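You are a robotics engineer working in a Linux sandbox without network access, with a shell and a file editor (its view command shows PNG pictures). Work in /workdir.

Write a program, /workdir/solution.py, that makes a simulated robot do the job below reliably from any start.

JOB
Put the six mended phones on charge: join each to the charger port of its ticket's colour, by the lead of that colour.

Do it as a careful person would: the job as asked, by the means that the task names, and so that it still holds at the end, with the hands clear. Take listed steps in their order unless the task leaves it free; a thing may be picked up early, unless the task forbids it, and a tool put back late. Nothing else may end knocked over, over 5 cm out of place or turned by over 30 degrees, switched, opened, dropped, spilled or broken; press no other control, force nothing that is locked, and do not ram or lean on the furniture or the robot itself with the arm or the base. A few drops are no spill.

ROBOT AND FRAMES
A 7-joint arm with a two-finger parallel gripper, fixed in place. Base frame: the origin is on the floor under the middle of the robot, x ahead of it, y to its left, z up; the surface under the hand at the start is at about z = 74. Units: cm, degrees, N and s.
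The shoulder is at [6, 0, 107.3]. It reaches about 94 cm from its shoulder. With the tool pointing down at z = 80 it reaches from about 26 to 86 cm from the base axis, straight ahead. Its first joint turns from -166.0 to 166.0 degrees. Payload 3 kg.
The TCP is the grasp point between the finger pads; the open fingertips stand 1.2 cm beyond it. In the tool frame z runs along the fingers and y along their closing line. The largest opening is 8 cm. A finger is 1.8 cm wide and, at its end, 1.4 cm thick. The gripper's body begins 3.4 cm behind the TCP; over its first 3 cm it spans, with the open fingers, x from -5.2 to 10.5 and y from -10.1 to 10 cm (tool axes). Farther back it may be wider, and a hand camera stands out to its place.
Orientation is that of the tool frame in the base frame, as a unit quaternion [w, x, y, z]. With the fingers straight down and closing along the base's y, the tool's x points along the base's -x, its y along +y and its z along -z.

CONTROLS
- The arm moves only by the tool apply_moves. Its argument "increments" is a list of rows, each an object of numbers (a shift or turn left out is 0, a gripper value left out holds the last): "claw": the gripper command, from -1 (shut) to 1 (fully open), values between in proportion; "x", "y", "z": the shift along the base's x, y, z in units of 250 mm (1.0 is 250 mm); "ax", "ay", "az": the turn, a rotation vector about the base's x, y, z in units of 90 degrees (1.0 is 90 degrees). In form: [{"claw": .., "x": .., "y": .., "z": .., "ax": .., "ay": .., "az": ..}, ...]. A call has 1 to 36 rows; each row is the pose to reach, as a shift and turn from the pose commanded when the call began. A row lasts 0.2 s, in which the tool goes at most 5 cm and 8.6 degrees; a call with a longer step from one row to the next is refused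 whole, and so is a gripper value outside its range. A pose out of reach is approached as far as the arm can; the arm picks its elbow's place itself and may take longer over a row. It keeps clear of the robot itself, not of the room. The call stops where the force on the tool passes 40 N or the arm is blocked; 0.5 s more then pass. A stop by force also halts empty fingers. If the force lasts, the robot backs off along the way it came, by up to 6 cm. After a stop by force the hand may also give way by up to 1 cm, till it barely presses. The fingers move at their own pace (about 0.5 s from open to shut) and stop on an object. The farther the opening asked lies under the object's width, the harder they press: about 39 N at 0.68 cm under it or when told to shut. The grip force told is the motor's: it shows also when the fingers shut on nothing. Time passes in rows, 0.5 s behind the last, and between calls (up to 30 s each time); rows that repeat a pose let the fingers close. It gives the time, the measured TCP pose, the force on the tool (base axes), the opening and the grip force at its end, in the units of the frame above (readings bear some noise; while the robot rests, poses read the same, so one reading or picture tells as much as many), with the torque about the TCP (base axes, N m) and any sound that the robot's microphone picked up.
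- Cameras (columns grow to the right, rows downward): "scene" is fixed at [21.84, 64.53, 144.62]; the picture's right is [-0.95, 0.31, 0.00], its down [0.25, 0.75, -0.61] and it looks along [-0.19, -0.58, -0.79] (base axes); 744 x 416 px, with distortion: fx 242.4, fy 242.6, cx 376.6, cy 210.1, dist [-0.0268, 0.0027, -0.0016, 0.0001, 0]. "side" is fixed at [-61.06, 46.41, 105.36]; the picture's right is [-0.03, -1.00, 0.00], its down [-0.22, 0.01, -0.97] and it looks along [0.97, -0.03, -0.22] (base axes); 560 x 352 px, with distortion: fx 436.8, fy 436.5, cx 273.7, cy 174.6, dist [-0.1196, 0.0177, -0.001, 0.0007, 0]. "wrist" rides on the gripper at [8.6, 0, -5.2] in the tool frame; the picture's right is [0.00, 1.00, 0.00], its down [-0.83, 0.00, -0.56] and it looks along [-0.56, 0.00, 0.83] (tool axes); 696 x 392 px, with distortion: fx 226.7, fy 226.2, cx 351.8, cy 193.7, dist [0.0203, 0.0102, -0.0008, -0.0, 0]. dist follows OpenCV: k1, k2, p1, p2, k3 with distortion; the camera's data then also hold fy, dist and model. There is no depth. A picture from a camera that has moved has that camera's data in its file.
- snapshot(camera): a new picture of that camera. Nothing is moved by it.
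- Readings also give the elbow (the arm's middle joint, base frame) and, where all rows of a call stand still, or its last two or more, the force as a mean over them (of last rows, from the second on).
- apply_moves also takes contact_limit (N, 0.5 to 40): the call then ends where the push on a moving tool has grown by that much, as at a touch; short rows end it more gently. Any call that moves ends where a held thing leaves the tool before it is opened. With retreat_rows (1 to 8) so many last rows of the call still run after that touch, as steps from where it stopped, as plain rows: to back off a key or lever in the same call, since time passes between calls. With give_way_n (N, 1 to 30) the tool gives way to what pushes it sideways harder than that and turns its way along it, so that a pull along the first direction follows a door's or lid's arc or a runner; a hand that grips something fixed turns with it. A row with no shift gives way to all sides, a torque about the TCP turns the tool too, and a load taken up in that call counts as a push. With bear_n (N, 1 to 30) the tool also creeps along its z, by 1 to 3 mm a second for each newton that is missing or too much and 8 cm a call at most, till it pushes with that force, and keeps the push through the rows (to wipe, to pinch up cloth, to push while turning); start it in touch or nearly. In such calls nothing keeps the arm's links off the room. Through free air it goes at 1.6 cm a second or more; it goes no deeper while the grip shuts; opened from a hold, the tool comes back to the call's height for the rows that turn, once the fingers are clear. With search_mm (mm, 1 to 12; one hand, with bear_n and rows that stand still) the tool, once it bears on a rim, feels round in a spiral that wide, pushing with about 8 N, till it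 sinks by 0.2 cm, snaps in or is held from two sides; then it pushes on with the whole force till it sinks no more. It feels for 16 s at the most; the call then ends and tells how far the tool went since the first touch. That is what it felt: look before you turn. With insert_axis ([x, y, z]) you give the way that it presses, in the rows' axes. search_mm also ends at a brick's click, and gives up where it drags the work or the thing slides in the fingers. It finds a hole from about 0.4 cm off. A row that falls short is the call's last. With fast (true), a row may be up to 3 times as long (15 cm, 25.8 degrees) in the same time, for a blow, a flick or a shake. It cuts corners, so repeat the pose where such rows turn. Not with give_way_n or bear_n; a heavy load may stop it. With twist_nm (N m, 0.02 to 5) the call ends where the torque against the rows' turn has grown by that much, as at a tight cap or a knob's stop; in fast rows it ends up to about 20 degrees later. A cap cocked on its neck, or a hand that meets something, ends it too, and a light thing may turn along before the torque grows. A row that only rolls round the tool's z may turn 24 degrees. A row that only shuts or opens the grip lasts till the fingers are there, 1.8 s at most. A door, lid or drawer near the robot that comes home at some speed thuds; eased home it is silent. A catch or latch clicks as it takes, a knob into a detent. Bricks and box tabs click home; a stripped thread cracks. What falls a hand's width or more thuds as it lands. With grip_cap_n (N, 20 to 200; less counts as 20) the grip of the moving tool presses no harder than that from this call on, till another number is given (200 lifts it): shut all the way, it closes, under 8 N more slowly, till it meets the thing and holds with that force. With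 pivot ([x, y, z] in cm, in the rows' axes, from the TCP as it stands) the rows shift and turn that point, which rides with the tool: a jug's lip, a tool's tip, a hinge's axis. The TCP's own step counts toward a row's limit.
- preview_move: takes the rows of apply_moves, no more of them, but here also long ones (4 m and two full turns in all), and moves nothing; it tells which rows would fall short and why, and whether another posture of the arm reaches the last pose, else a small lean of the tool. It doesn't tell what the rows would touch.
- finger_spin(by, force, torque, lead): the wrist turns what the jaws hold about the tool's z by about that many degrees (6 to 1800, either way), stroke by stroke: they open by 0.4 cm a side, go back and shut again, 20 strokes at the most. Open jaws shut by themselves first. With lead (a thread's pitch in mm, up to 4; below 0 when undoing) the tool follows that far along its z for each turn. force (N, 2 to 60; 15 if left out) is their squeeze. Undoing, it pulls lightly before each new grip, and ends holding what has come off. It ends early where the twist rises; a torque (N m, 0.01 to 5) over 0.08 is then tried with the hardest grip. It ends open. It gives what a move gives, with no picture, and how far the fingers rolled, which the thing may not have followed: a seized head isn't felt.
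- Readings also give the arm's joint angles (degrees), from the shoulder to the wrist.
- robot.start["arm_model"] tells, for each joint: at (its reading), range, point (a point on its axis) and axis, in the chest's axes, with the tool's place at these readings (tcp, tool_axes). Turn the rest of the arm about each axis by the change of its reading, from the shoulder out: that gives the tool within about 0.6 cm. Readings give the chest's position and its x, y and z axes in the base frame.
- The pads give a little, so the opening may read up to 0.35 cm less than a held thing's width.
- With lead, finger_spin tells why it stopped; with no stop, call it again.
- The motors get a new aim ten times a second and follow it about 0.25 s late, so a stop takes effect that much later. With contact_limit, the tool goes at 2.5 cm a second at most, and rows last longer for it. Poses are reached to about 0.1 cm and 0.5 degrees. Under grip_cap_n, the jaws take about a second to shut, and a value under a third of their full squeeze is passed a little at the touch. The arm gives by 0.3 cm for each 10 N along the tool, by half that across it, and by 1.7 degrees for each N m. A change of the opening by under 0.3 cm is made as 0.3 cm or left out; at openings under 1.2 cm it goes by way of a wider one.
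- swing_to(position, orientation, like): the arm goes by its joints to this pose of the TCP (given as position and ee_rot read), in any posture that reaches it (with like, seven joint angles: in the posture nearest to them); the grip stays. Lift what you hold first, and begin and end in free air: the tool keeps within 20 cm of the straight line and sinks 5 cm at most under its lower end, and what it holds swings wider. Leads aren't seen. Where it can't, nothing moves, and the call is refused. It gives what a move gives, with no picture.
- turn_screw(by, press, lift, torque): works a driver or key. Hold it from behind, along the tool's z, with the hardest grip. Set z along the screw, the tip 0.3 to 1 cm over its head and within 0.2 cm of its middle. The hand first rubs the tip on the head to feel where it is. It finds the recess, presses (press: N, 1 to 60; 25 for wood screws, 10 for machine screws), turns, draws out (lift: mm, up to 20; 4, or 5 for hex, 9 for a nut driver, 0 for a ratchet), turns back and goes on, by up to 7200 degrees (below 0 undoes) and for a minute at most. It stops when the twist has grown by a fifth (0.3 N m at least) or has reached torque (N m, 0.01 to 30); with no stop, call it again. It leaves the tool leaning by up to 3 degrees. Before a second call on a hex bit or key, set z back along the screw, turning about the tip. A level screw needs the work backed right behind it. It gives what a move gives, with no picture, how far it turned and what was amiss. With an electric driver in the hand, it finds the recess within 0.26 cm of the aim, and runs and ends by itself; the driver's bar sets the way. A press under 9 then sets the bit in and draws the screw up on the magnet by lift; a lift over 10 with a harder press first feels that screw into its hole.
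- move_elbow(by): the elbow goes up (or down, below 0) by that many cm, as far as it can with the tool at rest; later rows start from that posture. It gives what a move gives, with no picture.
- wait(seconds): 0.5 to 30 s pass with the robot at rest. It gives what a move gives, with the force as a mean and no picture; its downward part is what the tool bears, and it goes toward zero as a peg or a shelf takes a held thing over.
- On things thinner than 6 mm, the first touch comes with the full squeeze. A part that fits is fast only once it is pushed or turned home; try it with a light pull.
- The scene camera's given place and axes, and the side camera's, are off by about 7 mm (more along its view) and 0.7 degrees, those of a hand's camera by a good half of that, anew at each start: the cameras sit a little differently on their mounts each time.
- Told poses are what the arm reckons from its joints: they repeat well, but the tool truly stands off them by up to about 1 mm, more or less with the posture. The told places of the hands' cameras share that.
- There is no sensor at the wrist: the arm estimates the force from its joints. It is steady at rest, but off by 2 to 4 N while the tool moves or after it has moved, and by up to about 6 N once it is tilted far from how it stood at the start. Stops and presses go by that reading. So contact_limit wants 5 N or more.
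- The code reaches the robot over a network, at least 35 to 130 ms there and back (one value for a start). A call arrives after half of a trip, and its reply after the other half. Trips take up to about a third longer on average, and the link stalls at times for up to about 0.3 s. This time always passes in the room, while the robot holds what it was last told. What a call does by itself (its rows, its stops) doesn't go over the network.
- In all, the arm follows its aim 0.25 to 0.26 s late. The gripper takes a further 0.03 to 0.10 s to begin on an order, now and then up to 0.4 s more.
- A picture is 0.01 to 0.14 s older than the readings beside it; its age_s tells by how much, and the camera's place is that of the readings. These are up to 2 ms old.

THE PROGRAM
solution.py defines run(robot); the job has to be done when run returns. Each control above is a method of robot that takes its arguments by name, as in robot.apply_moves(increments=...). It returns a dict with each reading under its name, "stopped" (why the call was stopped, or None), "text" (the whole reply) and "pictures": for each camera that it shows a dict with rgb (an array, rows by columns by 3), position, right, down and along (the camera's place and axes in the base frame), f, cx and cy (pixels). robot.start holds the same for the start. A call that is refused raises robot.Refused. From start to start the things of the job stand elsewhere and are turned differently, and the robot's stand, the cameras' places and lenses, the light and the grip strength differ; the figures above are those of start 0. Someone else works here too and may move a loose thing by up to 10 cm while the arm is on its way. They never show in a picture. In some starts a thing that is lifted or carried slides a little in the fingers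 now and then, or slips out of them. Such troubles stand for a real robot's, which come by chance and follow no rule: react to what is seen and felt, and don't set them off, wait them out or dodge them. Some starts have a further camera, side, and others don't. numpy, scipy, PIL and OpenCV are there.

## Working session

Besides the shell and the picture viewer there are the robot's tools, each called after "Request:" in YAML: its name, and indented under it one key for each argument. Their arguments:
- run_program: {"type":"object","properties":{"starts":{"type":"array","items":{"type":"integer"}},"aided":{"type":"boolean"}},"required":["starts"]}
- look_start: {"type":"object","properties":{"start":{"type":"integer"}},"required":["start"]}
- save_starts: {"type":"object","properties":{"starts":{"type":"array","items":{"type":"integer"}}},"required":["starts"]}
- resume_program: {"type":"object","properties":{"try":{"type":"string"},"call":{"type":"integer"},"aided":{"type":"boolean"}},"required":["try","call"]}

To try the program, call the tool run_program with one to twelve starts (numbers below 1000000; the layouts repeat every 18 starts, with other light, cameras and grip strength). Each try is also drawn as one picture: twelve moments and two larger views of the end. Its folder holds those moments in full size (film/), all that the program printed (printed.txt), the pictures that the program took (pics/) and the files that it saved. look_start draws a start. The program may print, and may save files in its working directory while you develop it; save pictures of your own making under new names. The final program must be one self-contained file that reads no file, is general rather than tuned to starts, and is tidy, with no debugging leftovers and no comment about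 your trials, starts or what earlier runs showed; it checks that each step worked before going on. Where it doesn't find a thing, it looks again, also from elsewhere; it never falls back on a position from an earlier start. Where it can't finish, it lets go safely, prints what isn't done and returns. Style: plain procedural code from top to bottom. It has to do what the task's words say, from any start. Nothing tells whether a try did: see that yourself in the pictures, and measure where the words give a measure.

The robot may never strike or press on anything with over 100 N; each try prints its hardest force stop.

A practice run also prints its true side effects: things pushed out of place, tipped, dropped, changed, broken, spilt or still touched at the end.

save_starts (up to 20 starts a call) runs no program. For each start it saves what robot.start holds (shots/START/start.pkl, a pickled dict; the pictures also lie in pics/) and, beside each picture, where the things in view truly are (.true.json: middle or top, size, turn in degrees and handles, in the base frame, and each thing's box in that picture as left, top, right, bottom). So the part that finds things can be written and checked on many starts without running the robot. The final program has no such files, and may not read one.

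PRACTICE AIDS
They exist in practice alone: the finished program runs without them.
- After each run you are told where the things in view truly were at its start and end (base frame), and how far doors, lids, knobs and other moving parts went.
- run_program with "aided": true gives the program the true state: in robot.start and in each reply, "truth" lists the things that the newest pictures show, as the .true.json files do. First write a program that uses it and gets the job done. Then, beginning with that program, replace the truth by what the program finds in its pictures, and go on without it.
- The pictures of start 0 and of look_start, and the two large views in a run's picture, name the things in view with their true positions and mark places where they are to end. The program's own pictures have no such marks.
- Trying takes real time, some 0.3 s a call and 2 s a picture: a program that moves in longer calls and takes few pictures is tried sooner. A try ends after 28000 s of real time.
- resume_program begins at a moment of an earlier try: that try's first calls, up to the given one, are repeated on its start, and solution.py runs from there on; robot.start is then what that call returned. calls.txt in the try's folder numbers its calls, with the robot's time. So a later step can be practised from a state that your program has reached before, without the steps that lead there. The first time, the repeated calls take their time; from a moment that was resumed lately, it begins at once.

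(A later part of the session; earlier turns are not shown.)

View /workdir/v/a.png

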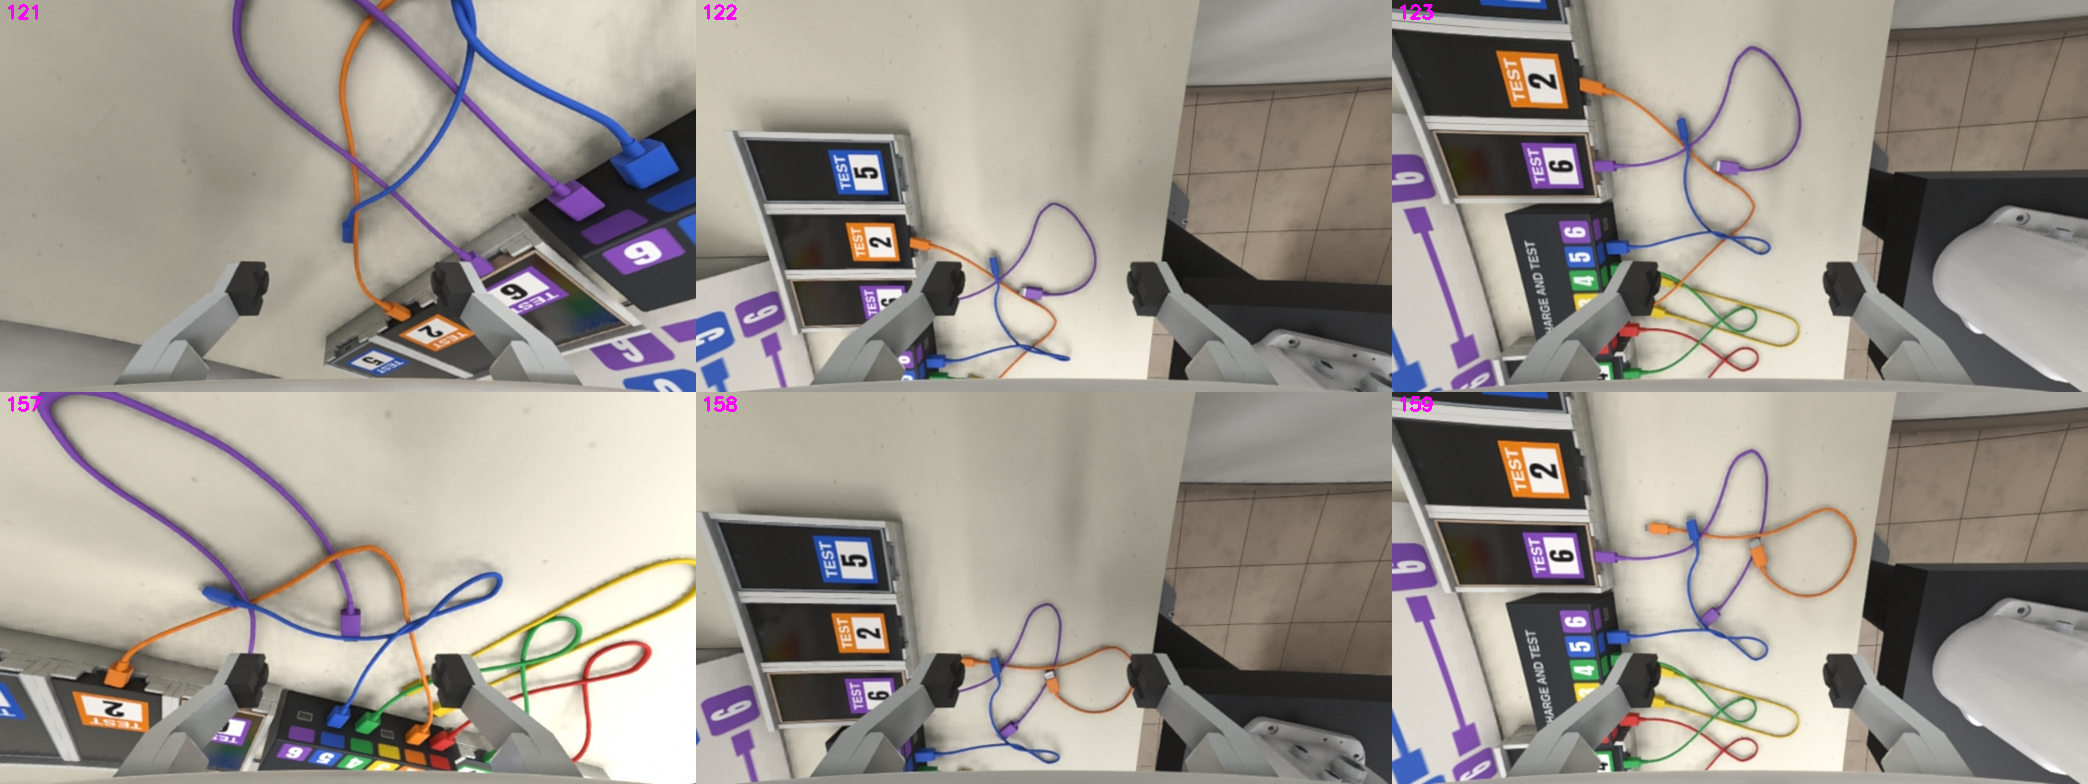

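```bash
cd /workdir && ls && wc -l src/*.py final.py solution.py && cat src/p4.py
```

```text
all18.py
ba0.py
ba1.py
ba2.py
ba3.py
ba4.py
c1.py
dl.py
ed.py
ex0.py
fin.py
final.py
fk.py
flake.py
lg.py
lib0.py
lq.sh
m1.py
mk.sh
mkres.py
mp.py
ms.py
mv0.py
mx.py
old
ord.py
pics
pv.py
rect.py
runs
shots
solution.py
src
st_pitch.py
stack.py
start0
t1.py
t2.py
t_273.py
t_c.py
t_cal.py
t_cov.py
t_end.py
t_end2.py
t_end3.py
t_end4.py
t_far.py
t_far2.py
t_far3.py
t_fc.py
t_fc2.py
t_fc3.py
t_g.py
t_harm.py
t_links.py
t_mos.py
t_order.py
t_pinch.py
t_roll.py
t_seat.py
t_seat2.py
t_seat3.py
t_seq.py
t_show.py
t_st.py
t_y.py
tc.py
td.py
tidy1.py
tidy2.py
v
view.py
zoom.py
    40 src/dev.py
    28 src/dev1.py
    13 src/dev2.py
    40 src/dev_plain.py
    52 src/dev_pull.py
    20 src/ex1.py
   361 src/p1.py
   159 src/p2.py
   112 src/p3.py
   501 src/p4.py
   165 src/p5.py
   135 src/p6.py
  1394 final.py
  1378 solution.py
  4398 total
# ---------------------------------------------------------------- finding a plug and a way to take it

def name(plug):
    return f"{plug['kind']} {COLOURS[plug['colour']]} plug"


def leaned(matrix, angle):
    """The pose with the fingers leaned away from the robot by that angle."""
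    outward = matrix[:2, 3] - shoulder()[:2]
    axis = np.array([outward[1], -outward[0], 0.0]) / np.linalg.norm(outward)
    result = matrix.copy()
    result[:3, :3] = Rotation.from_rotvec(axis * angle, degrees=True).as_matrix() @ matrix[:3, :3]
    return result


def reachable(origin, offset=np.eye(4)):
    """The pose at offset from origin, leaned about origin where the arm would not reach it otherwise."""
    options = (leaned(origin, angle) @ offset for angle in LEANS)
    return next((option for option in options if in_reach(option)), origin @ offset)


def look_from(goal):
    travel(goal, opening=8.0)
    return look()


def rise(height):
    """Lift the hand to that height, and away from the robot where it is close to it."""
    here = aim()
    if here[2, 3] < height:
        move(reachable(pose([max(-25.0 - here[0, 3], 0.0), 0, height - here[2, 3]]) @ here), step=2.0, rest=0)
        unwind_arm()


def survey_bench(shift=0.0):
    """Pictures of the bench in front of the rack, each with the corners of the part that it shows best."""
    stations = np.linspace(-state["span"] - 3.8, state["span"] + 3.8, 5) + shift
    rise(CARRY_HEIGHT)
    return [(look_from(reachable(pose([-17.0 - shift, y + 6.0, 19.0], 90, 20))), (-36, y - 12), (-1, y + 12))
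            for y in (stations if aim()[1, 3] < 6 else stations[::-1])]


def find_edge(survey):
    """How far from the rack the bench ends, by the strongest step in brightness along its front."""
    xs = np.arange(-45.0, -24.0, 0.2)
    grey = np.hstack([sample(view["grey"], project(view, grid(xs, np.arange(low[1] + 3, high[1] - 3, 0.3), 0.0)))
                      for view, low, high in survey])
    return xs[np.abs(grey[4:] - grey[:-4]).clip(0, 0.2).mean(1).argmax() + 2]


def loose_plugs(survey):
    """The plugs that lie on the bench, of the leads that are not yet joined at both ends."""
    plugs = []
    for colour in range(len(COLOURS)):
        kinds = [kind for kind in PLUGS if (colour, kind) not in state["home"]]
        if kinds:
            blobs = [blob for view, low, high in survey for blob in match_plugs(view, colour, low, high)]
            plugs += assign_plugs(blobs, kinds)
    return plugs


def wrist_allows(matrix):
    return WRIST_RANGE[0] < wrist_turn(matrix) < WRIST_RANGE[1]


def facing(placed):
    """The level pose under a pose, pointing its way or, where the wrist can't, the other way."""
    level = pose([placed[0, 3], placed[1, 3], 0], np.degrees(np.arctan2(placed[1, 0], placed[0, 0])))
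    return level if wrist_allows(level) else level @ pose(yaw=180)


def look_twice(level):
    """Two close pictures of a level pose on the bench: one from the side, one from behind."""
    sides = [level @ pose(yaw=turn) for turn in (-50, 50)]
    sides = [side for side in sides if wrist_allows(side) and abs(wrist_turn(side) - wrist_turn(level)) < 90]
    side = min(sides, key=lambda option: abs(apply(option, [-8.5, 0, 0])[1]))
    goals = [reachable(side, pose([1.5, 0, 7.5])), reachable(level, pose([1.5, 0, 7.0]))]
    return [look_from(pose([0, max(0.0, state["wall"] + 1.0 - apply(goal, hand_outline())[:, 1].min()), 0]) @ goal)
            for goal in goals]


def inspect(plug):
    """Look at a plug from close by and fit its pose anew; give the views, or None if it isn't there."""
    for _ in range(2):
        level = facing(plug["pose"])
        views = look_twice(level)
        blobs = match_plugs(views[1], plug["colour"], level[:2, 3] - 10, level[:2, 3] + 10)
        fitting = [blob[plug["kind"]] for blob in blobs
                   if blob[plug["kind"]]["score"] > max(0.3, max(other["score"] for other in blob.values()) - 0.1)]
        if not fitting:
            log('  not there', [{k: round(float(v['score']), 2) for k, v in b.items()} for b in blobs])
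            break
        found = max(fitting, key=lambda it: it["score"] - 0.03 * np.linalg.norm((it["pose"] - level)[:2, 3]))
        level_fit = pose([*found["pose"][:2, 3], PLUGS[plug["kind"]]["height"] / 2], angles(found["pose"])[0])
        fits = [fit_plug(plug["colour"], plug["kind"], level_fit @ pose([0, 0, lift], roll=roll), views,
                         [0.4, 0.4, 0.3, 8, 10, 10], [8, 6, 4, 3, 2, 2])
                for lift, roll in [(0.0, 0), (0.35, 90), (0.4, 45), (0.4, -45), (0.7, 0)]]
        plug["pose"], support = max(fits, key=lambda it: it[1].sum() + 0.15 * (it is fits[0]))
        change = np.linalg.inv(level) @ facing(plug["pose"])
        log('  inspect', plug["pose"][:3, 3].round(2), angles(plug["pose"]).round(), support.round(2), round(float(found['score']), 2), [round(float(f[1].sum()),2) for f in fits])
        if support.min() > 0.3 and np.linalg.norm(change[:2, 3]) < 2.0 and abs(angles(change)[0]) < 25:
            return views
    state["mistaken"][plug["colour"]].append(level[:2, 3])
    return None


def obstacles(colour, views, level, plugs, target=None, top=3.7):
    """Maps in a level frame: where anything stands, and where anything does that must not get between the fingers.

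    The rack and the room round seated plugs, which must not be pushed at all, count tenfold in the first.
    """
    xs, ys = np.arange(-70, 71) * CELL, np.arange(-45, 46) * CELL
    taken, foreign = np.zeros((2, len(xs), len(ys)), bool)
    besides = [without(view, [target], 0.12) for view in views] if target else views
    for z in np.arange(0.2, top, 0.3):
        points = apply(level, grid(xs, ys, z))
        first, second = (labels_at(view, points) for view in views)
        solid = (first == second) & (first >= 0)
        if z < 0.3:
            solid |= (first != BARE) & (second != BARE) & (np.maximum(first, second) >= 0)
        taken |= solid
        foreign |= solid & (first != colour) & (second != colour)
        if target and z > target["pose"][2, 3] + 0.9:
            foreign |= solid & np.any([labels_at(view, points) >= 0 for view in besides], 0)
    cells = apply(level, grid(xs, ys, 0.0))
    for plug in plugs + seated_plugs():
        local, size = apply(np.linalg.inv(plug["pose"]), cells + [0, 0, plug["pose"][2, 3]]), PLUGS[plug["kind"]]
        body = ((np.abs(local[..., 0] - size["tip"] / 2) < (size["length"] + size["tip"]) / 2)
                & (np.abs(local[..., 1]) < size["width"] / 2 - 0.1) & (np.abs(local[..., 2]) < 0.5))
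        taken |= body
        foreign |= body & (plug is not target)
    fixed = cells[..., 0] > -RACK_LIP
    for plug in seated_plugs():
        fixed |= (cells[..., 0] > -SEAT_ROOM[0]) & (np.abs(cells[..., 1] - plug["pose"][1, 3]) < SEAT_ROOM[1])
    return np.float32(taken) + 10.0 * fixed, np.float32(foreign)


def area(image, back, front, right, left):
    """The sum of a map from obstacles() over a rectangle, in square cm."""
    i, k, j, m = np.round(np.array([back, front, right, left]) / CELL).astype(int) + [70, 71, 45, 46]
    return float(image[max(i, 0):max(k, 0), max(j, 0):max(m, 0)].sum()) * CELL ** 2


def finger_area(image, first, last, side, opening, margin):
    """What the two fingers cover on their way along the plug from first to last."""
    back, front = min(first, last) - FINGER_WIDTH / 2 - margin, max(first, last) + FINGER_WIDTH / 2 + margin
    inner, outer = opening / 2 - margin, opening / 2 + FINGER_THICK + margin
    return area(image, back, front, side + inner, side + outer) + area(image, back, front, side - outer, side - inner)


def plan_grasp(level, taken, foreign, width, holds, entries):
    """Choose where along a level pose the fingers come down, and where they close after sliding there."""
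    misses = [apply(np.linalg.inv(level), place) for place in state["misses"]]
    best = None
    for (rank, hold), play in itertools.product(enumerate(holds), (0.55, 0.9, 1.3)):
        opening = width + play
        for entry in np.r_[hold, entries]:
            pushed = finger_area(taken, entry, hold, 0.0, opening, 0.0)
            caught = area(foreign, min(entry, hold) - 1.0, max(entry, hold) + 1.0, -opening / 2, opening / 2)
            base = (pushed + 16.0 * caught + 0.15 * rank + 0.2 * abs(play - 0.9) + 0.4 * abs(entry - hold)
                    + 1.5 * sum(np.hypot(x - entry, y) < 0.8 for x, y, _ in misses))
            for gap, side in [(opening, 0.0), (opening, 0.15), (opening, -0.15), (1.25, 0.0), (0.0, 0.0)]:
                under, near = (finger_area(taken, entry, entry, side, gap, margin) for margin in (0.05, 0.2))
                cost = base + 10.0 * under + 1.5 * near + 0.3 * (gap != opening) + 0.3 * abs(side)
                if best is None or cost < best["cost"]:
                    best = dict(cost=cost, hold=hold, opening=opening, entry=entry, gap=gap, side=side)
    return dict(best, level=level, squeeze=20 if width < 0.72 else 200)


def plan_plug_grasp(plug, views, plugs):
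    size, level = PLUGS[plug["kind"]], facing(plug["pose"])
    way = np.sign(level[:3, 0] @ plug["pose"][:3, 0])
    width = abs(plug["pose"][2, 2]) * size["width"] + abs(plug["pose"][2, 1]) * size["height"]
    taken, foreign = obstacles(plug["colour"], views, level, plugs, plug)
    plan = plan_grasp(level, taken, foreign, width, way * (size["length"] / 2 - np.array([1.4, 1.7, 2.0])),
                      way * np.arange(-2.75, 3.6, 0.25))
    ahead = sorted([plan["hold"], way * (size["length"] / 2 + size["tip"])])
    plan["draw_back"] = -2.5 * way * (area(foreign, *ahead, -width / 2, width / 2) > 0.08)
    least = needed_lean(plug["colour"], plug["kind"]) + np.clip(-angles(plug["pose"])[1], 0, 12)
    plan["leans"] = (least, max(least, 12), 20, 3, -10)
    plan["cost"] += 20.0 * (grasp_pose(plan, plan["leans"], TILTS) is None)
    log('  plan', {k: round(float(v), 2) for k, v in plan.items() if k not in ('level','leans')}, 'way', way)
    dump('obst', taken, foreign, plan)
    return plan


def hand_outline():
    """Points of the underside of the hand's body and of its camera."""
    return np.vstack([grid(np.linspace(-5.2, 5.2, 5), np.linspace(-10, 10, 11), 4.6).reshape(-1, 3),
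                      [[-10.5, -2.2, 5.2], [-10.5, 2.2, 5.2], [-10.5, 0, 9.0], [5.2, -10, 11], [5.2, 10, 11]]])


def hand_is_clear(matrix):
    """Whether the hand's body stays off the bench, the rack and the wall."""
    x, y, z = apply(matrix, hand_outline()).T
    floor = np.where(x < -0.5, 1.0, np.where(np.abs(y) < 3.3 * PORT_PITCH, RACK_HEIGHT, 3.9))
    return bool((z > floor).all() and (y > state["wall"]).all())


def low_pose(level, lean, tilt, opening):
    """The hand's pose with its fingertips on a level pose, pitched by lean and tilted back from the rack."""
    matrix = level @ pose(pitch=-lean)
    matrix[:3, :3] = pose(pitch=-tilt)[:3, :3] @ matrix[:3, :3]
    tips = rectangle([0, 0, 0], [FINGER_WIDTH, 0, 0], [0, opening + 2 * FINGER_THICK, 0])
    matrix[2, 3] += TIP_GAP - apply(matrix, tips)[:, 2].min()
    return matrix


def needed_lean(colour, kind):
    """The least lean of the hand at which the arm reaches this socket with room to push."""
    beyond = pose([0.8, 0, -0.4]) @ socket_pose(colour, kind)
    return next((lean for lean in range(3, 21, 3) if in_reach(beyond @ pose(pitch=-lean))), 21)


# ---------------------------------------------------------------- taking, carrying and plugging in

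def grasp_pose(plan, leans, tilts):
    """The hand's pose for a planned grasp, with the first lean and tilt at which it has room and reach."""
    options = (low_pose(plan["level"] @ pose([plan["hold"], 0, 0]), lean, tilt, plan["opening"])
               for lean in leans for tilt in tilts)
    return next((option for option in options
                 if hand_is_clear(option) and in_reach(pose([0, 0, 5.0]) @ option) and in_reach(option)), None)


def close_on(plan, leans, tilts):
    """Bring the fingers down as planned and shut them; give the opening, or 0 if they did not get there."""
    level, grasp = plan["level"], grasp_pose(plan, leans, tilts)
    state["misses"].append(apply(level, [plan["entry"], 0, 0]))
    if grasp is None:
        log('  no grasp pose')
        return 0.0

    def along(x, y=0.0, z=0.0):
        return pose(level[:3, :3] @ [x - plan["hold"], y, z]) @ grasp

    move(along(plan["entry"], plan["side"], 6.0), along(plan["entry"], plan["side"], 3.5), opening=plan["gap"], rest=2)
    if move(along(plan["entry"], plan["side"], 0.5), step=0.5, rest=0, contact_limit=7):
        move(along(plan["entry"], plan["side"]), step=0.13, contact_limit=7)
    if hand()[2, 3] > grasp[2, 3] + 0.25:
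        return 0.0
    if plan["entry"] != plan["hold"] or plan["side"]:
        move(along(plan["entry"]), opening=plan["opening"], rest=2)
        if not move(grasp, step=0.5, contact_limit=8):
            return 0.0
    return set_fingers(0.0, grip_cap_n=plan["squeeze"])


def let_go(play):
    """Open the fingers a little and lift them off."""
    set_fingers(max(state["reading"]["grip_width"] + play, 1.3))
    move(pose([0, 0, 3.5]) @ aim(), step=0.7, rest=0, contact_limit=12)


def lower_to_bench():
    """Bring what the fingers hold down to the bench."""
    here = aim()
    if holding():
        place = pose([np.clip(here[0, 3], state["edge"] + 3.0, -8.0), here[1, 3], 1.5], angles(here)[0])
        move(reachable(place), step=1.0, contact_limit=8)


def held_square(plug):
    """Whether the opening shows that the plug's sides lie flat on the pads."""
    return -0.08 < state["reading"]["grip_width"] - PLUGS[plug["kind"]]["grip"] < 0.04


def take(plug, plan):
    """Grip a plug from above and lift it; give its pose in the hand, or None with the hand empty."""
    size = PLUGS[plug["kind"]]
    grip = close_on(plan, plan["leans"], TILTS)
    rolled = abs(plug["pose"][2, 1])
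    if not (0.55 < grip < size["grip"] + 0.35 if rolled > 0.25 else abs(grip - size["grip"]) < 0.1):
        let_go(0.8)
        return None
    state["misses"].pop()
    held = np.linalg.inv(hand()) @ plug["pose"]
    yaw, pitch, roll = angles(held)
    held = pose([held[0, 3], 0, held[2, 3]], 180.0 * (abs(yaw) > 90), pitch, 0.0 if held_square(plug) else roll)
    dump('grip', plug, held)
    if plan["draw_back"]:
        move(pose(plan["level"][:3, :3] @ [plan["draw_back"], 0, 0.05]) @ aim(), step=0.5, rest=0, contact_limit=8)
    move(pose([min(0.0, -4.5 - aim()[0, 3]), 0, 3.0]) @ aim(), step=1.0, rest=0, contact_limit=10)
    return held


def trace_cable(plug, view):
    """Level poses along the cable behind a plug, as far as the view shows it."""
    behind = grid(np.arange(-1.5, 0.0, 0.1), np.linspace(-0.15, 0.15, 3), 0.2)
    turns = np.arange(-30, 31, 5)
    here = pose([*apply(plug["pose"], [-PLUGS[plug["kind"]]["length"] / 2 - RELIEF_LENGTH, 0, 0])[:2], 0],
                angles(plug["pose"])[0])
    path = []
    while len(path) < 20:
        seen = np.array([labels_at(view, apply(here @ pose(yaw=turn), behind)).ravel() for turn in turns])
        best = np.argmax((seen == plug["colour"]).mean(1) + 0.5 * (seen >= 0).mean(1) - 0.004 * np.abs(turns))
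        if np.mean(seen[best] < 0) > 0.6:
            break
        here = here @ pose(yaw=turns[best]) @ pose([-0.5, 0, 0])
        path.append(here)
    return path


def drag_out(plug, plugs, worth):
    """Draw a plug by its cable to a clearer place, if that costs less than worth; tell whether it was tried."""
    views = look_twice(facing(plug["pose"] @ pose([-5.0, 0, 0])))
    plans = []
    for count, spot in enumerate(trace_cable(plug, views[1])):
        taken, foreign = obstacles(plug["colour"], views, facing(spot), plugs, plug)
        plan = plan_grasp(facing(spot), taken, foreign, CABLE_WIDTH + 0.35, [0.0], [])
        between = apply(spot, grid(np.linspace(-0.8, 0.8, 9), np.linspace(-0.1, 0.1, 3), 0.2))
        missing = max(np.mean(labels_at(view, between) == BARE) for view in views)
        plans.append(dict(plan, cost=plan["cost"] + 0.06 * count + 2.0 * missing, spot=spot))
    plans.sort(key=lambda it: it["cost"])
    plan = next((it for it in plans if it["cost"] < worth and grasp_pose(it, LEANS, [0]) is not None), None)
    log('  drag plans', [round(float(it["cost"]), 1) for it in plans], round(worth, 1))
    if plan is None:
        return False
    pulls = []
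    for turn in range(-75, 76, 25):
        way = plan["spot"] @ pose(yaw=turn)
        foreign = obstacles(plug["colour"], views, way, plugs, plug)[1]
        for distance in (4.0, 6.0):
            shift = -distance * way[:3, 0]
            end = facing(pose(shift) @ plug["pose"])
            clutter = area(obstacles(plug["colour"], views, end, plugs, plug)[1], -2.0, 2.0, -2.6, 2.6)
            astray = (max(end[0, 3] + 6.0, 0.0) + max(state["wall"] + 10.0 - end[1, 3], 0.0)
                      + 3.0 * max(state["edge"] + 10.0 - plan["spot"][0, 3] - shift[0], 0.0))
            pulls.append((area(foreign, -distance - 0.9, 0.0, -1.8, 1.8) + clutter + astray + 0.004 * abs(turn), shift))
    cost, shift = min(pulls, key=lambda it: it[0])
    if cost > worth + 6.0:
        log('  no drag', round(cost, 1))
        return False
    log('  drag', plan["spot"][:2, 3].round(1), shift.round(1), round(min(it[0] for it in pulls), 1))
    dump('obst', *obstacles(plug["colour"], views, plan["level"], plugs, plug), plan)
    if 0.06 < close_on(plan, LEANS, [0]) < 0.6:
        move(pose(shift + [0, 0, 0.2]) @ aim(), step=0.5, contact_limit=8)
    let_go(0.9)
    return True


def carry(goal):
    """Lift what the hand holds, take it over and lower it to goal; tell whether the lead let it get there."""
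    for top, limit in ((CARRY_HEIGHT, 9), (6.0, 12), (4.5, 15)):
        start = aim()
        height = np.clip(0.5 * np.linalg.norm((goal - start)[:2, 3]), 4.5, top)
        stations = [pose([0, 0, max(0.0, height - it[2, 3])]) @ it for it in (start, goal)]
        if move(*stations, goal, step=2.0, rest=2, contact_limit=limit):
            return True
        if not holding():
            break
    return False


def other_lead_in_jaws(plug, view):
    """Whether the view shows another lead's colour between the fingers that hold this plug."""
    between = grid(np.arange(-0.5, 1.45, 0.1), np.linspace(-0.4, 0.4, 7) * PLUGS[plug["kind"]]["grip"], 0.6)
    seen = sample(view["label"], project(view, between, state["mount"]), BARE, smooth=False)
    return np.mean((seen >= 0) & (seen != plug["colour"])) > 0.15


def check_hold(plug, held, view):
    """The plug's pose in the hand as the view shows it, or None if it is not fit to be plugged in."""
    size, spread = PLUGS[plug["kind"]], [0.3, 0.1, 0.1, 2, 5, 0.7 if held_square(plug) else 5]
    fits = [fit_plug(plug["colour"], plug["kind"], hand_of(view) @ held @ pose([slide, 0, 0]), [view], spread,
                     [10, 7, 4, 3, 2, 2]) for slide in (0.0, 0.5, -0.5)]
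    placed, support = max(fits, key=lambda it: it[1][0] + 0.1 * (it is fits[0]))
    seen = np.linalg.inv(hand_of(view)) @ placed
    log('  held', held[:3, 3].round(2), angles(held).round(1), '->', seen[:3, 3].round(2), angles(seen).round(1), support.round(2), 'cov', 0.0, state["reading"]["grip_width"])
    if support[0] < 0.3 or other_lead_in_jaws(plug, view):
        log('  UNCLEAN', other_lead_in_jaws(plug, view))
        return None
    if abs(state["reading"]["grip_width"] - size["grip"]) > 0.18 or abs(angles(seen)[2]) > 12:
        return None
    return seen if seen[0, 3] + size["length"] / 2 > FINGER_WIDTH / 2 + 0.1 else None


def put_down(plug, held, survey):
    """Lay the held plug on a bare patch of the bench, towards its socket and where it has not lain yet.

    A plug that is held on edge is let go from a rolled hand, so that it topples onto its face.
    """
    xs, ys = np.arange(-26.0, 0.0, 0.2), np.arange(-40.0, 40.0, 0.2)
    seen = np.array([labels_at(view, grid(xs, ys, 0.2)) for view, _, _ in survey])
    busy = np.float32((seen >= 0).any(0) & (seen != plug["colour"]).all(0))
    places = grid(xs, ys, 0.0)

    def distance(matrix):
        return np.linalg.norm(places[..., :2] - matrix[:2, 3], axis=2)

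    cost = 200 * cv2.blur(busy, (35, 35)) + 0.5 * distance(aim())
    cost += 0.6 * distance(pose([-9, 0, 0]) @ socket_pose(plug["colour"], plug["kind"]))
    cost += 100.0 * ((places[..., 0] > -7) | (places[..., 0] < -21) | (np.abs(places[..., 1]) > state["span"]))
    for earlier in state["tries"][name(plug)]:
        cost += 3.0 * np.maximum(9.0 - distance(earlier), 0.0)
    other = (plug["colour"], OTHER_END[plug["kind"]])
    if other in state["home"]:
        cost += 10.0 * np.maximum(distance(socket_pose(*other)) - 27.0, 0.0)
    place = places[np.unravel_index(cost.argmin(), cost.shape)]
    way = np.sign(held[0, 0])
    goal = low_pose(pose(place, 0.0 if way > 0 else 150.0), np.clip(way * angles(held)[1], -15, 20), 0, 1.5)
    log('  put down', place.round(1))
    favoured = 0.1 * (-1) ** len(state["tries"][name(plug)])
    roll = max((0, 38, -38), key=lambda it: abs((pose(roll=it) @ held)[2, 2]) + favoured * np.sign(it))
    rolled = [pose([0, 0, z]) @ goal @ pose(roll=roll) for z in (4.5, 5.5, 6.5, 7.5) if roll]
    rolled = next((option for option in rolled if hand_is_clear(option)), None)
    arrived = carry(pose([0, 0, 2.0]) @ goal if rolled is None else rolled)
    log('  rolled', roll) if arrived and rolled is not None else None
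    if rolled is None or not arrived:
        move(pose([*aim()[:2, 3], goal[2, 3] + 0.3], *angles(aim())[:2]), step=0.5, contact_limit=7)
    let_go(1.5)


def lower_between(goal, make_room):
    """Lower the hand to goal; where it lands on the plugs beside it, come down behind them and ease them apart."""
    for back, side in [(0.0, 0.0), (1.1, 0.0), (1.1, 0.4), (1.1, -0.4), (2.2, 0.0)][make_room:]:
        move(pose([-back, side, 1.2]) @ goal, step=1.0, rest=0, contact_limit=10)
        move(pose([-back, side, 0.0]) @ goal, step=0.4, rest=2, contact_limit=6)
        if hand()[2, 3] < goal[2, 3] + (0.25 if back else 0.15):
            break
        log('  landed', back, side, (hand() - goal)[:3, 3].round(2))
    if back:
        for side in (0.85, -0.85, 0.0):
            move(pose([-back, side, 0.0]) @ goal, step=0.4, contact_limit=6)
    move(goal, step=0.4, rest=2, contact_limit=12)
    return hand()[2, 3] < goal[2, 3] + 0.25


def push_home(plug, seated):
    """Push the held plug along its axis to the hand pose seated, and on to its stop; tell whether it snapped in."""
    rest, peak, limit, snapped = force(), 0.0, 32.0, False
    log_trace = []
    for depth in np.arange((aim() - seated)[0, 3] + 0.2, 1.3, 0.15):
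        through = send([pose([depth, 0, 0]) @ seated] * 2)
        push, gap = (rest - force())[0], (seated - hand())[0, 3]
        peak = max(peak, push)
        log_trace.append((round(depth, 2), round(gap, 2), (rest - force()).round().astype(int).tolist()))
        if "snap" in state["reading"]["text"]:
            snapped, limit = True, min(limit, peak + 4.0)
        if not through or push > (22.0 if gap > PLUGS[plug["kind"]]["tip"] - 0.2 else limit):
            break
    log('  push', snapped, rest.round(1), (hand() - seated)[:3, 3].round(2), ' '.join(f'{a}:{b}:{c}' for a, b, c in log_trace).replace(', ', ','))
    move(pose(hand()[:3, 3] - aim()[:3, 3]) @ aim(), rest=2)
    return snapped


def plug_in(plug, held):
    """Carry the held plug to its socket and push it home; tell whether it snapped in."""
    size, socket = PLUGS[plug["kind"]], socket_pose(plug["colour"], plug["kind"])
    for attempt in range(3):
        if not carry(pose([-4.0, 0, 1.3]) @ socket @ np.linalg.inv(held)):
            return False
        view = look()
        held = check_hold(plug, held, view)
        if held is None:
            return False
        seated = sight_socket(plug["colour"], plug["kind"], view) @ np.linalg.inv(held)
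        if not in_reach(pose([0.4, 0, 0]) @ seated):
            log('  out of reach')
            return False
        clear = pose([-size["tip"] - 0.35, 0, 0]) @ seated
        if lower_between(clear, attempt > 0 and plug["kind"] == "wide"):
            if push_home(plug, seated):
                dump('snapped', plug, seated)
                set_fingers(size["grip"] + (0.33 if plug["kind"] == "wide" else 0.8))
                move(aim() @ pose([0, 0, 3.0]), step=0.5, rest=0)
                return True
            move(clear, step=0.4)
    return False


def sight_seat(plug):
    """A seated plug's pose relative to where it belongs, as seen from above; None if it is not seen in its socket."""
    view = look_from(reachable(pose([-3.0, plug["pose"][1, 3] + 2.0, 8.0], 90, 20)))
    socket = sight_socket(plug["colour"], plug["kind"], view)
    nose = np.array([PLUGS[plug["kind"]]["length"] / 2 + 0.3, 0.0, 0.0])
    for turns in ([0], [-15, 15, -30, 30]):
        fits = [fit_plug(plug["colour"], plug["kind"], socket @ pose(nose - [out, 0, 0], turn) @ pose(-nose), [view],
                         [0.3, 0.1, 0.05, 4, 2, 2], [7, 5, 3, 2, 2]) for turn in turns for out in (0.0, 0.4, 0.8)]
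        placed, support = max(fits, key=lambda it: it[1][0] - (apply(it[0] - socket, nose)[0] > 0.25))
        log('  SEAT', name(plug), round((socket - placed)[0, 3], 2), angles(placed).round(), support.round(2))
        if support[0] > 0.45:
            return np.linalg.inv(socket) @ placed
    return None


def press_back(plug, offset):
    """Take a plug that has crept out of its socket by its sleeve, set it straight and push it home again."""
    behind = PLUGS[plug["kind"]]["length"] / 2 + FINGER_WIDTH / 2 + 0.2
    hold = pose([-behind, 0, -0.8], pitch=-needed_lean(plug["colour"], plug["kind"]))
    start = plug["pose"] @ pose([*offset[:2, 3], 0], angles(offset)[0]) @ hold
    travel(pose([0, 0, 6.5]) @ start, opening=1.6)
    move(start, step=0.4, rest=2, contact_limit=8)
    if hand()[2, 3] < start[2, 3] + 0.4:
        set_fingers(0.0, grip_cap_n=20)
        log('  sleeve', state["reading"]["grip_width"])
        move(pose([offset[0, 3], 0, 0]) @ plug["pose"] @ hold, step=0.2)
        push_home(plug, plug["pose"] @ hold)
    let_go(0.8)
    rise(8.0)
```

```bash
cd /workdir && cat src/p2.py src/p5.py
```

```text
# ---------------------------------------------------------------- charger and phones

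def port_y(index):
    return (index - 2.5) * PORT_PITCH


def label_corners(index):
    """The corners of a port's two colour labels, the one on top and the one over the socket."""
    top, front = TOP_LABEL, FRONT_LABEL
    return np.vstack([
        rectangle([top["x"], port_y(index), top["z"]], [top["length"], 0, 0], [0, top["width"], 0]),
        rectangle([0, port_y(index), front["z"]], [0, 0, front["height"]], [0, front["width"], 0])])


def ticket_corners(x, y, yaw):
    """The corners of the ticket of a phone whose socket is at x, y."""
    corners = rectangle([TICKET["x"], 0, TICKET["z"]], [TICKET["length"], 0, 0], [0, TICKET["width"], 0])
    return apply(pose([x, y, 0], yaw), corners)


def find_charger(view):
    """Look for six labels of different colours in a row on a dark box; give its pose and their colours."""
    blobs = []
    for colour in range(len(COLOURS)):
        mask = cv2.morphologyEx((view["label"] == colour).astype(np.uint8), cv2.MORPH_CLOSE, np.ones((3, 3)))
        _, _, stats, middles = cv2.connectedComponentsWithStats(mask)
        blobs += [(colour, stat[4], *on_plane(view, middle, TOP_LABEL["z"])[0])
                  for stat, middle in zip(stats[1:], middles[1:]) if stat[4] >= 15]
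    blobs = np.array(blobs).reshape(-1, 5)
    robot_place = np.linalg.inv(state["frame"])[:3, 3]
    best, best_size = None, 0.0
    for right, left in itertools.permutations(blobs[:, 2:], 2):
        if not 0.85 < np.linalg.norm(left - right) / (5 * PORT_PITCH) < 1.15:
            continue
        middle = (left + right) / 2
        charger = pose([middle[0], middle[1], 0], np.degrees(np.arctan2(right[0] - left[0], left[1] - right[1])))
        charger = charger @ pose([-TOP_LABEL["x"], 0, 0])
        apart = np.linalg.norm(np.linspace(right, left, 6)[:, None] - blobs[:, 2:], axis=2)
        row = blobs[apart.argmin(1)]
        if (middle - robot_place) @ charger[:3, 0] < 0 or apart.min(1).max() > 1.0 or len(set(row[:, 0])) < 6:
            continue
        lid = apply(charger, grid(np.arange(4.2, 7.0, 0.6), np.linspace(-8, 8, 17), TOP_LABEL["z"]))
        if np.median(sample(view["grey"], project(view, lid), 1.0), 1).min() < 0.6 and row[:, 1].sum() > best_size:
            best, best_size = (charger, row[:, 0].astype(int).tolist()), row[:, 1].sum()
    return best


def find_tickets(views):
    """The rough place along the rack of the ticket of each colour."""
    xs, ys = np.arange(0.0, 9.0, 0.1), np.arange(-45.0, 45.0, 0.1)
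    size = (round(TICKET["width"] * 10), round(TICKET["length"] * 10))
    charger = list(itertools.product([-0.5, 5.0], [-3.2 * PORT_PITCH, 3.2 * PORT_PITCH], [3.0, 5.0]))
    labels = []
    for view in views:
        label = view["label"].copy()
        cv2.fillConvexPoly(label, cv2.convexHull(project(view, charger).astype(np.int32)), -1)
        labels.append(sample(label, project(view, grid(xs, ys, TICKET["z"])), -1, smooth=False))
    tickets = {}
    for colour in range(len(COLOURS)):
        cover = np.max([cv2.blur(np.float32(label == colour), size, borderType=cv2.BORDER_CONSTANT)
                        for label in labels], 0)
        i, j = np.unravel_index(cover.argmax(), cover.shape)
        if cover[i, j] > 0.22:
            tickets[colour] = [xs[i] - TICKET["x"], ys[j], 0.0]
    return tickets


def calibrate(views, tickets):
    """Fit the camera's mount, the work frame and the phones to the labels and tickets."""
    phones = sorted(tickets)
    labels = np.vstack([label_corners(index) for index in range(6)])
    channels = list(np.repeat(state["ports"], 2)) + phones
    shapes = [(np.arange(4) + 4 * i, channel, True) for i, channel in enumerate(channels)]

    def model(values, view):
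        rack = np.vstack([labels] + [ticket_corners(*phone) for phone in values[9:].reshape(-1, 3)])
        rack = apply(pose([values[6], values[7], 0], values[8]), rack)
        return project(view, rack, camera_of(view) @ pose(values[:3], *values[3:6]))

    start = np.concatenate([np.zeros(9)] + [tickets[colour] for colour in phones])
    spread = [0.5] * 3 + [0.7] * 3 + [1.0, 1.0, 2.0] + [0.5, 0.5, 0.5] * len(phones)
    values, _ = fit(model, shapes, views, start, spread, [9, 7, 5, 3, 2, 2])
    state["mount"] = state["mount"] @ pose(values[:3], *values[3:6])
    state["frame"] = state["frame"] @ pose([values[6], values[7], 0], values[8])
    state["phones"] = dict(zip(phones, values[9:].reshape(-1, 3)))
    state["span"] = np.abs(values[10::3]).max()
    state["wall"] = -state["span"] - WALL_ROOM


def search_for_charger():
    """Turn the hand's camera about till it shows the charger, each round nearer to the colours that it has seen."""
    place = hand()[:3, 3]
    for height in (26.0, 36.0, 31.0, 40.0):
        place = place * min(1.0, 44.0 / np.hypot(place[0], place[1]))
        coloured = [place]
        for turn in (-15, 20, -50, 55, -85):
            move(pose([place[0], place[1], height], bearing(pose(place)) + turn), opening=8.0)
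            view = look()
            found = find_charger(view)
            if found:
                return found
            pixels = np.argwhere(view["label"] >= COLOURS.index("green"))[:, ::-1]
            coloured += list(on_plane(view, pixels, 0.0)) if len(pixels) else []
        place = np.median(coloured, 0)
    return None


def survey_rack():
    """Find the charger and the phones and set the work frame on them."""
    found = search_for_charger()
    if not found:
        return False
    state["frame"] = state["frame"] @ found[0]
    move(pose([-7, 0, 16], 0, 12))
    views = [look()]
    found = find_charger(views[0]) or (np.eye(4), found[1])
    state["frame"] = state["frame"] @ found[0]
    state["ports"] = found[1]
    stations = [pose([-8, -22, 14], 0, 5), pose([-3, 0, 7], -50), pose([-3, 0, 7], 50), pose([-8, 22, 14], 0, 5)]
    for shift in ([0, 0, 0], [-3, 4, 5], [-3, -4, 8]):
        views += [look_from(pose(shift) @ station) for station in stations]
        tickets = find_tickets(views)
        if len(tickets) == len(COLOURS):
            break
    if tickets:
        calibrate(views, tickets)
        log('support', state["mount"][:3, 3].round(2), np.array(list(state["phones"].values()))[:, 1].round(2))
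        sight_phones()
        log('support', state["mount"][:3, 3].round(2), np.array(list(state["phones"].values()))[:, 1].round(2))
    return bool(tickets)


def socket_pose(colour, kind):
    """The pose of a plug of this kind when it is home in its socket."""
    x, y, yaw = (0.0, port_y(state["ports"].index(colour)), 0.0) if kind == "wide" else state["phones"][colour]
    return pose([x, y, PLUGS[kind]["socket_z"]], yaw) @ pose([-PLUGS[kind]["length"] / 2, 0, 0])


def sight_socket(colour, kind, view):
    """The socket's pose as this view shows it, by the labels or the ticket over it."""
    if kind == "wide":
        corners, channels = np.vstack([label_corners(index) for index in range(6)]), np.repeat(state["ports"], 2)
    else:
        corners, channels = ticket_corners(*state["phones"][colour]), [colour]
    shapes = [(np.arange(4) + 4 * i, channel, True) for i, channel in enumerate(channels)]
    shift, support = fit(lambda values, seen: project(seen, corners + values), shapes, [view],
                         np.zeros(3), [0.1, 0.15, 0.03], [5, 3, 2])
    log('  socket', shift.round(2), support.round(2))
    return pose(shift * (support[0] > 0.3)) @ socket_pose(colour, kind)


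def sight_phones():
    """Correct each phone's place along the rack by a look through the open fingers, leaned as for plugging in."""
    for colour, phone in sorted(state["phones"].items(), key=lambda it: -it[1][1]):
        socket = socket_pose(colour, "slim")
        view = look_from(pose([-3.0, 0, 4.0]) @ socket @ pose(pitch=-needed_lean(colour, "slim")))
        phone[1] += (sight_socket(colour, "slim", view) - socket)[1, 3]


# ---------------------------------------------------------------- the job

def forget_pulled_plugs(survey):
    """Count a plug as loose again where the pictures show its socket empty."""
    for plug in seated_plugs():
        top = grid(np.linspace(-0.8, 0.8, 9), np.linspace(-0.4, 0.4, 5), PLUGS[plug["kind"]]["height"] / 2)
        seen = np.array([labels_at(view, apply(plug["pose"], top)) for view, _, _ in survey])
        if np.sum(seen == plug["colour"]) < np.sum(seen == BARE):
            log('  PULLED', name(plug), np.sum(seen == plug["colour"]), np.sum(seen == BARE))
            state["home"].remove((plug["colour"], plug["kind"]))


def ends_home(colour):
    return sum((colour, kind) in state["home"] for kind in PLUGS)


def laying_place(colour, others):
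    """The y, best beyond the last phone on its side, at which a lead's plugs would lie clear, and how badly it fits."""
    ys = np.sign(state["phones"][colour][1]) * np.arange(10.0, state["span"] + 4.0, 0.5)
    ys = ys[ys > state["wall"] + 12.0]
    room = np.min([gaps(grid(np.arange(-13.0, -5.0), ys + side, 0.2), others).min(0) for side in (-4.5, 4.5)], 0)
    cost = 2.0 * np.maximum(4.0 - room, 0.0) + 0.3 * np.abs(np.abs(ys) - state["span"])
    return ys[cost.argmin()], cost.min()


def lies_ready(lead, others):
    """Whether a lead lies by itself, out on the side of its phone."""
    outward = max(plug["pose"][1, 3] * np.sign(state["phones"][lead["colour"]][1]) for plug in lead["ends"])
    return abs(outward - state["span"]) < 6.0 and gaps(lead["cells"], others).min() > 1.0


def harm(first, second):
    """What speaks against joining one loose lead before another."""
    touching = gaps(first["cells"], second["cells"]) < 0.5
    pieces = [first["cells"][first["pieces"] == piece] for piece in set(first["pieces"])]
    breaks = sum(gaps(second["cells"], piece) < 1.2 for piece in pieces)
    covered = touching & (gaps(first["cells"], second["cells"][breaks > 1]) < 0.6)
    off = first["off"] - first["off"].min()
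    cost = 8.0 * (1.0 - off[covered].min(initial=12.0) / 12.0) ** 2 + 0.5 * (4.0 - off[touching].min(initial=4.0))
    cost += 3.0 * covered.any() + 5.0 * (second["overhangs"] and touching.any())
    cost += laying_place(first["colour"], second["cells"])[1]
    own, other = (state["phones"][lead["colour"]][1] for lead in (first, second))
    return cost + 6.0 * (own * other > 0 and abs(own) > max(abs(other), state["span"] - 4.0)) + 0.01 * abs(own)


def next_lead(leads):
    """Finish a begun lead, else begin the order of leads that does the least harm; one that keeps failing waits."""
    loose = [lead for lead in leads if not lead["seats"]]
    harms = {(i, j): harm(loose[i], loose[j]) for i, j in itertools.permutations(range(len(loose)), 2)}
    totals = [(sum(harms[pair] for pair in itertools.combinations(order, 2)), order[0])
              for order in itertools.permutations(range(len(loose))) if order]
    costs = {lead["colour"]: 10.0 * state["goes"][lead["colour"]] - 70.0 for lead in leads if lead["seats"]}
    for index, colour in enumerate(lead["colour"] for lead in loose):
        loss = min(total for total, first in totals if first == index) - min(totals)[0]
        costs[colour] = loss + 0.5 * state["goes"][colour] ** 2 - 30.0 * (colour in state["on_top"])
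    log('  costs', {COLOURS[c][0]: round(float(v), 1) for c, v in costs.items()})
    return min(leads, key=lambda it: costs[it["colour"]], default=None)


def attend_to(plug, plugs, survey):
    """One go at a plug: draw it out if it is hemmed in, else take it and plug it in or lay it down better."""
    state["tries"].setdefault(name(plug), []).append(plug["pose"])
    views = inspect(plug)
    if not views:
        return
    plan = plan_plug_grasp(plug, views, plugs)
    if plan["cost"] > 6.0 and drag_out(plug, plugs, plan["cost"] - 2.0):
        return
    held = take(plug, plan)
    if held is None:
        return
    _, pitch, roll = angles(held)
    if held[0, 0] > 0 and pitch > -7 and abs(roll) < 20 and plug_in(plug, held):
        state["home"].add((plug["colour"], plug["kind"]))
        state["goes"][plug["colour"]] = 0
    else:
        put_down(plug, held, survey)


def work_on(lead, others, plugs, survey):
    """One go at a lead: take a plug of it if it lies ready for that, else move the lead."""
    colour, goes, on_top = lead["colour"], state["goes"][lead["colour"]], lead["colour"] in state["on_top"]
    state["on_top"] = state["on_top"][1:] if on_top else []
    state["goes"][colour] += not on_top
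    if lead["seats"]:
        ready = goes % 4 < 3
        seat = lead["seats"][0]
        socket = socket_pose(colour, OTHER_END[seat["kind"]])
        y = np.clip(socket[1, 3], seat["pose"][1, 3] - 12.0, seat["pose"][1, 3] + 12.0)
    else:
        ready = on_top or goes % 6 > 3 or goes < 2 and len(lead["ends"]) == 2 and lies_ready(lead, others)
        y = laying_place(colour, others)[0]
    if ready and lead["ends"]:
        plug = min(lead["ends"], key=lambda it: abs(it["pose"][1, 3]) + 10 * len(state["tries"].get(name(it), [])))
        log(state['turn'], name(plug), 'of', len(plugs), plug["pose"][:3, 3].round(1), angles(plug["pose"]).round(), 't', state["reading"]["time_s"])
        attend_to(plug, [other for other in plugs if other is not plug], survey)
        return
    log(state['turn'], 'LAY', COLOURS[colour], round(y, 1), round(laying_place(colour, others)[1], 1), 't', state["reading"]["time_s"])
    if lay_out(lead, y, plugs):
        state["on_top"] = [colour] * 2


def check_seats(earlier_checks):
    """Look at each seated plug from close by, and push home any that stands out or askew; give all that were amiss."""
    amiss = []
    for plug in sorted(seated_plugs(), key=lambda it: it["pose"][1, 3], reverse=bool(aim()[1, 3] > 0)):
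        offset, size = sight_seat(plug), PLUGS[plug["kind"]]
        if offset is None:
            amiss.append(plug)
        elif (-offset[0, 3] > size["slack"] + 0.03 * earlier_checks
              or abs(angles(offset)[0]) > size["skew"] + 0.5 * earlier_checks):
            amiss.append(plug)
            press_back(plug, offset)
    return amiss


def join_leads():
    """Survey the bench and do the next step, till every plug is seen to be home or the goes are used up."""
    blind = checks = 0
    for turn in range(MOST_GOES + 1):
        survey = survey_bench(4.0 * blind)
        forget_pulled_plugs(survey)
        dump('survey', survey, []); state['turn'] = turn
        last = blind > 2 or checks > 3 or turn == MOST_GOES
        if len(state["home"]) == 2 * len(state["phones"]) or last:
            amiss = check_seats(checks)
            checks += 1
            if last or not amiss:
                state["home"] -= {(plug["colour"], plug["kind"]) for plug in amiss}
                return
            continue
        if turn == 0:
            state["edge"] = find_edge(survey)
        plugs, leads = loose_plugs(survey), map_leads(survey)
        dump('survey', survey, plugs)
        seen = [leads[colour] for colour in state["phones"] if len(leads[colour]["cells"]) and ends_home(colour) < 2]
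        for lead in seen:
            measure_lead(lead, plugs)
            state["wall"] = min(state["wall"], lead["cells"][:, 1].min() - 0.3)
        lead = next_lead(seen)
        blind = blind + 1 if lead is None else 0
        if lead is not None:
            work_on(lead, np.vstack([other["cells"] for other in leads if other is not lead]), plugs, survey)


def run(robot):
    state.update(robot=robot, reading=robot.start, frame=pose([0, 0, BENCH_Z]), aim_in_base=hand_in_base(robot.start),
                 home=set(), tries={}, misses=[], mistaken=[[] for _ in COLOURS], on_top=[], goes=[0] * len(COLOURS))
    state["told_mount"] = np.linalg.inv(hand_in_base(robot.start)) @ told_camera(robot.start["pictures"]["wrist"])
    state["mount"] = state["told_mount"]
    if not survey_rack():
        print("Not done: the charger and the phones were not found.")
        return
    try:
        join_leads()
        rise(19.0)
    except robot.Refused as refusal:
        print("Stopped, as a move was refused:", refusal)
        lower_to_bench()
        let_go(1.0)
        rise(CARRY_HEIGHT)
    for colour, kind in itertools.product(range(len(COLOURS)), PLUGS):
        if (colour, kind) not in state["home"]:
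            print(f"Not done: the {name(dict(colour=colour, kind=kind))} is not in its socket.")
    log('home', len(state["home"]), 't', state["reading"]["time_s"])
```

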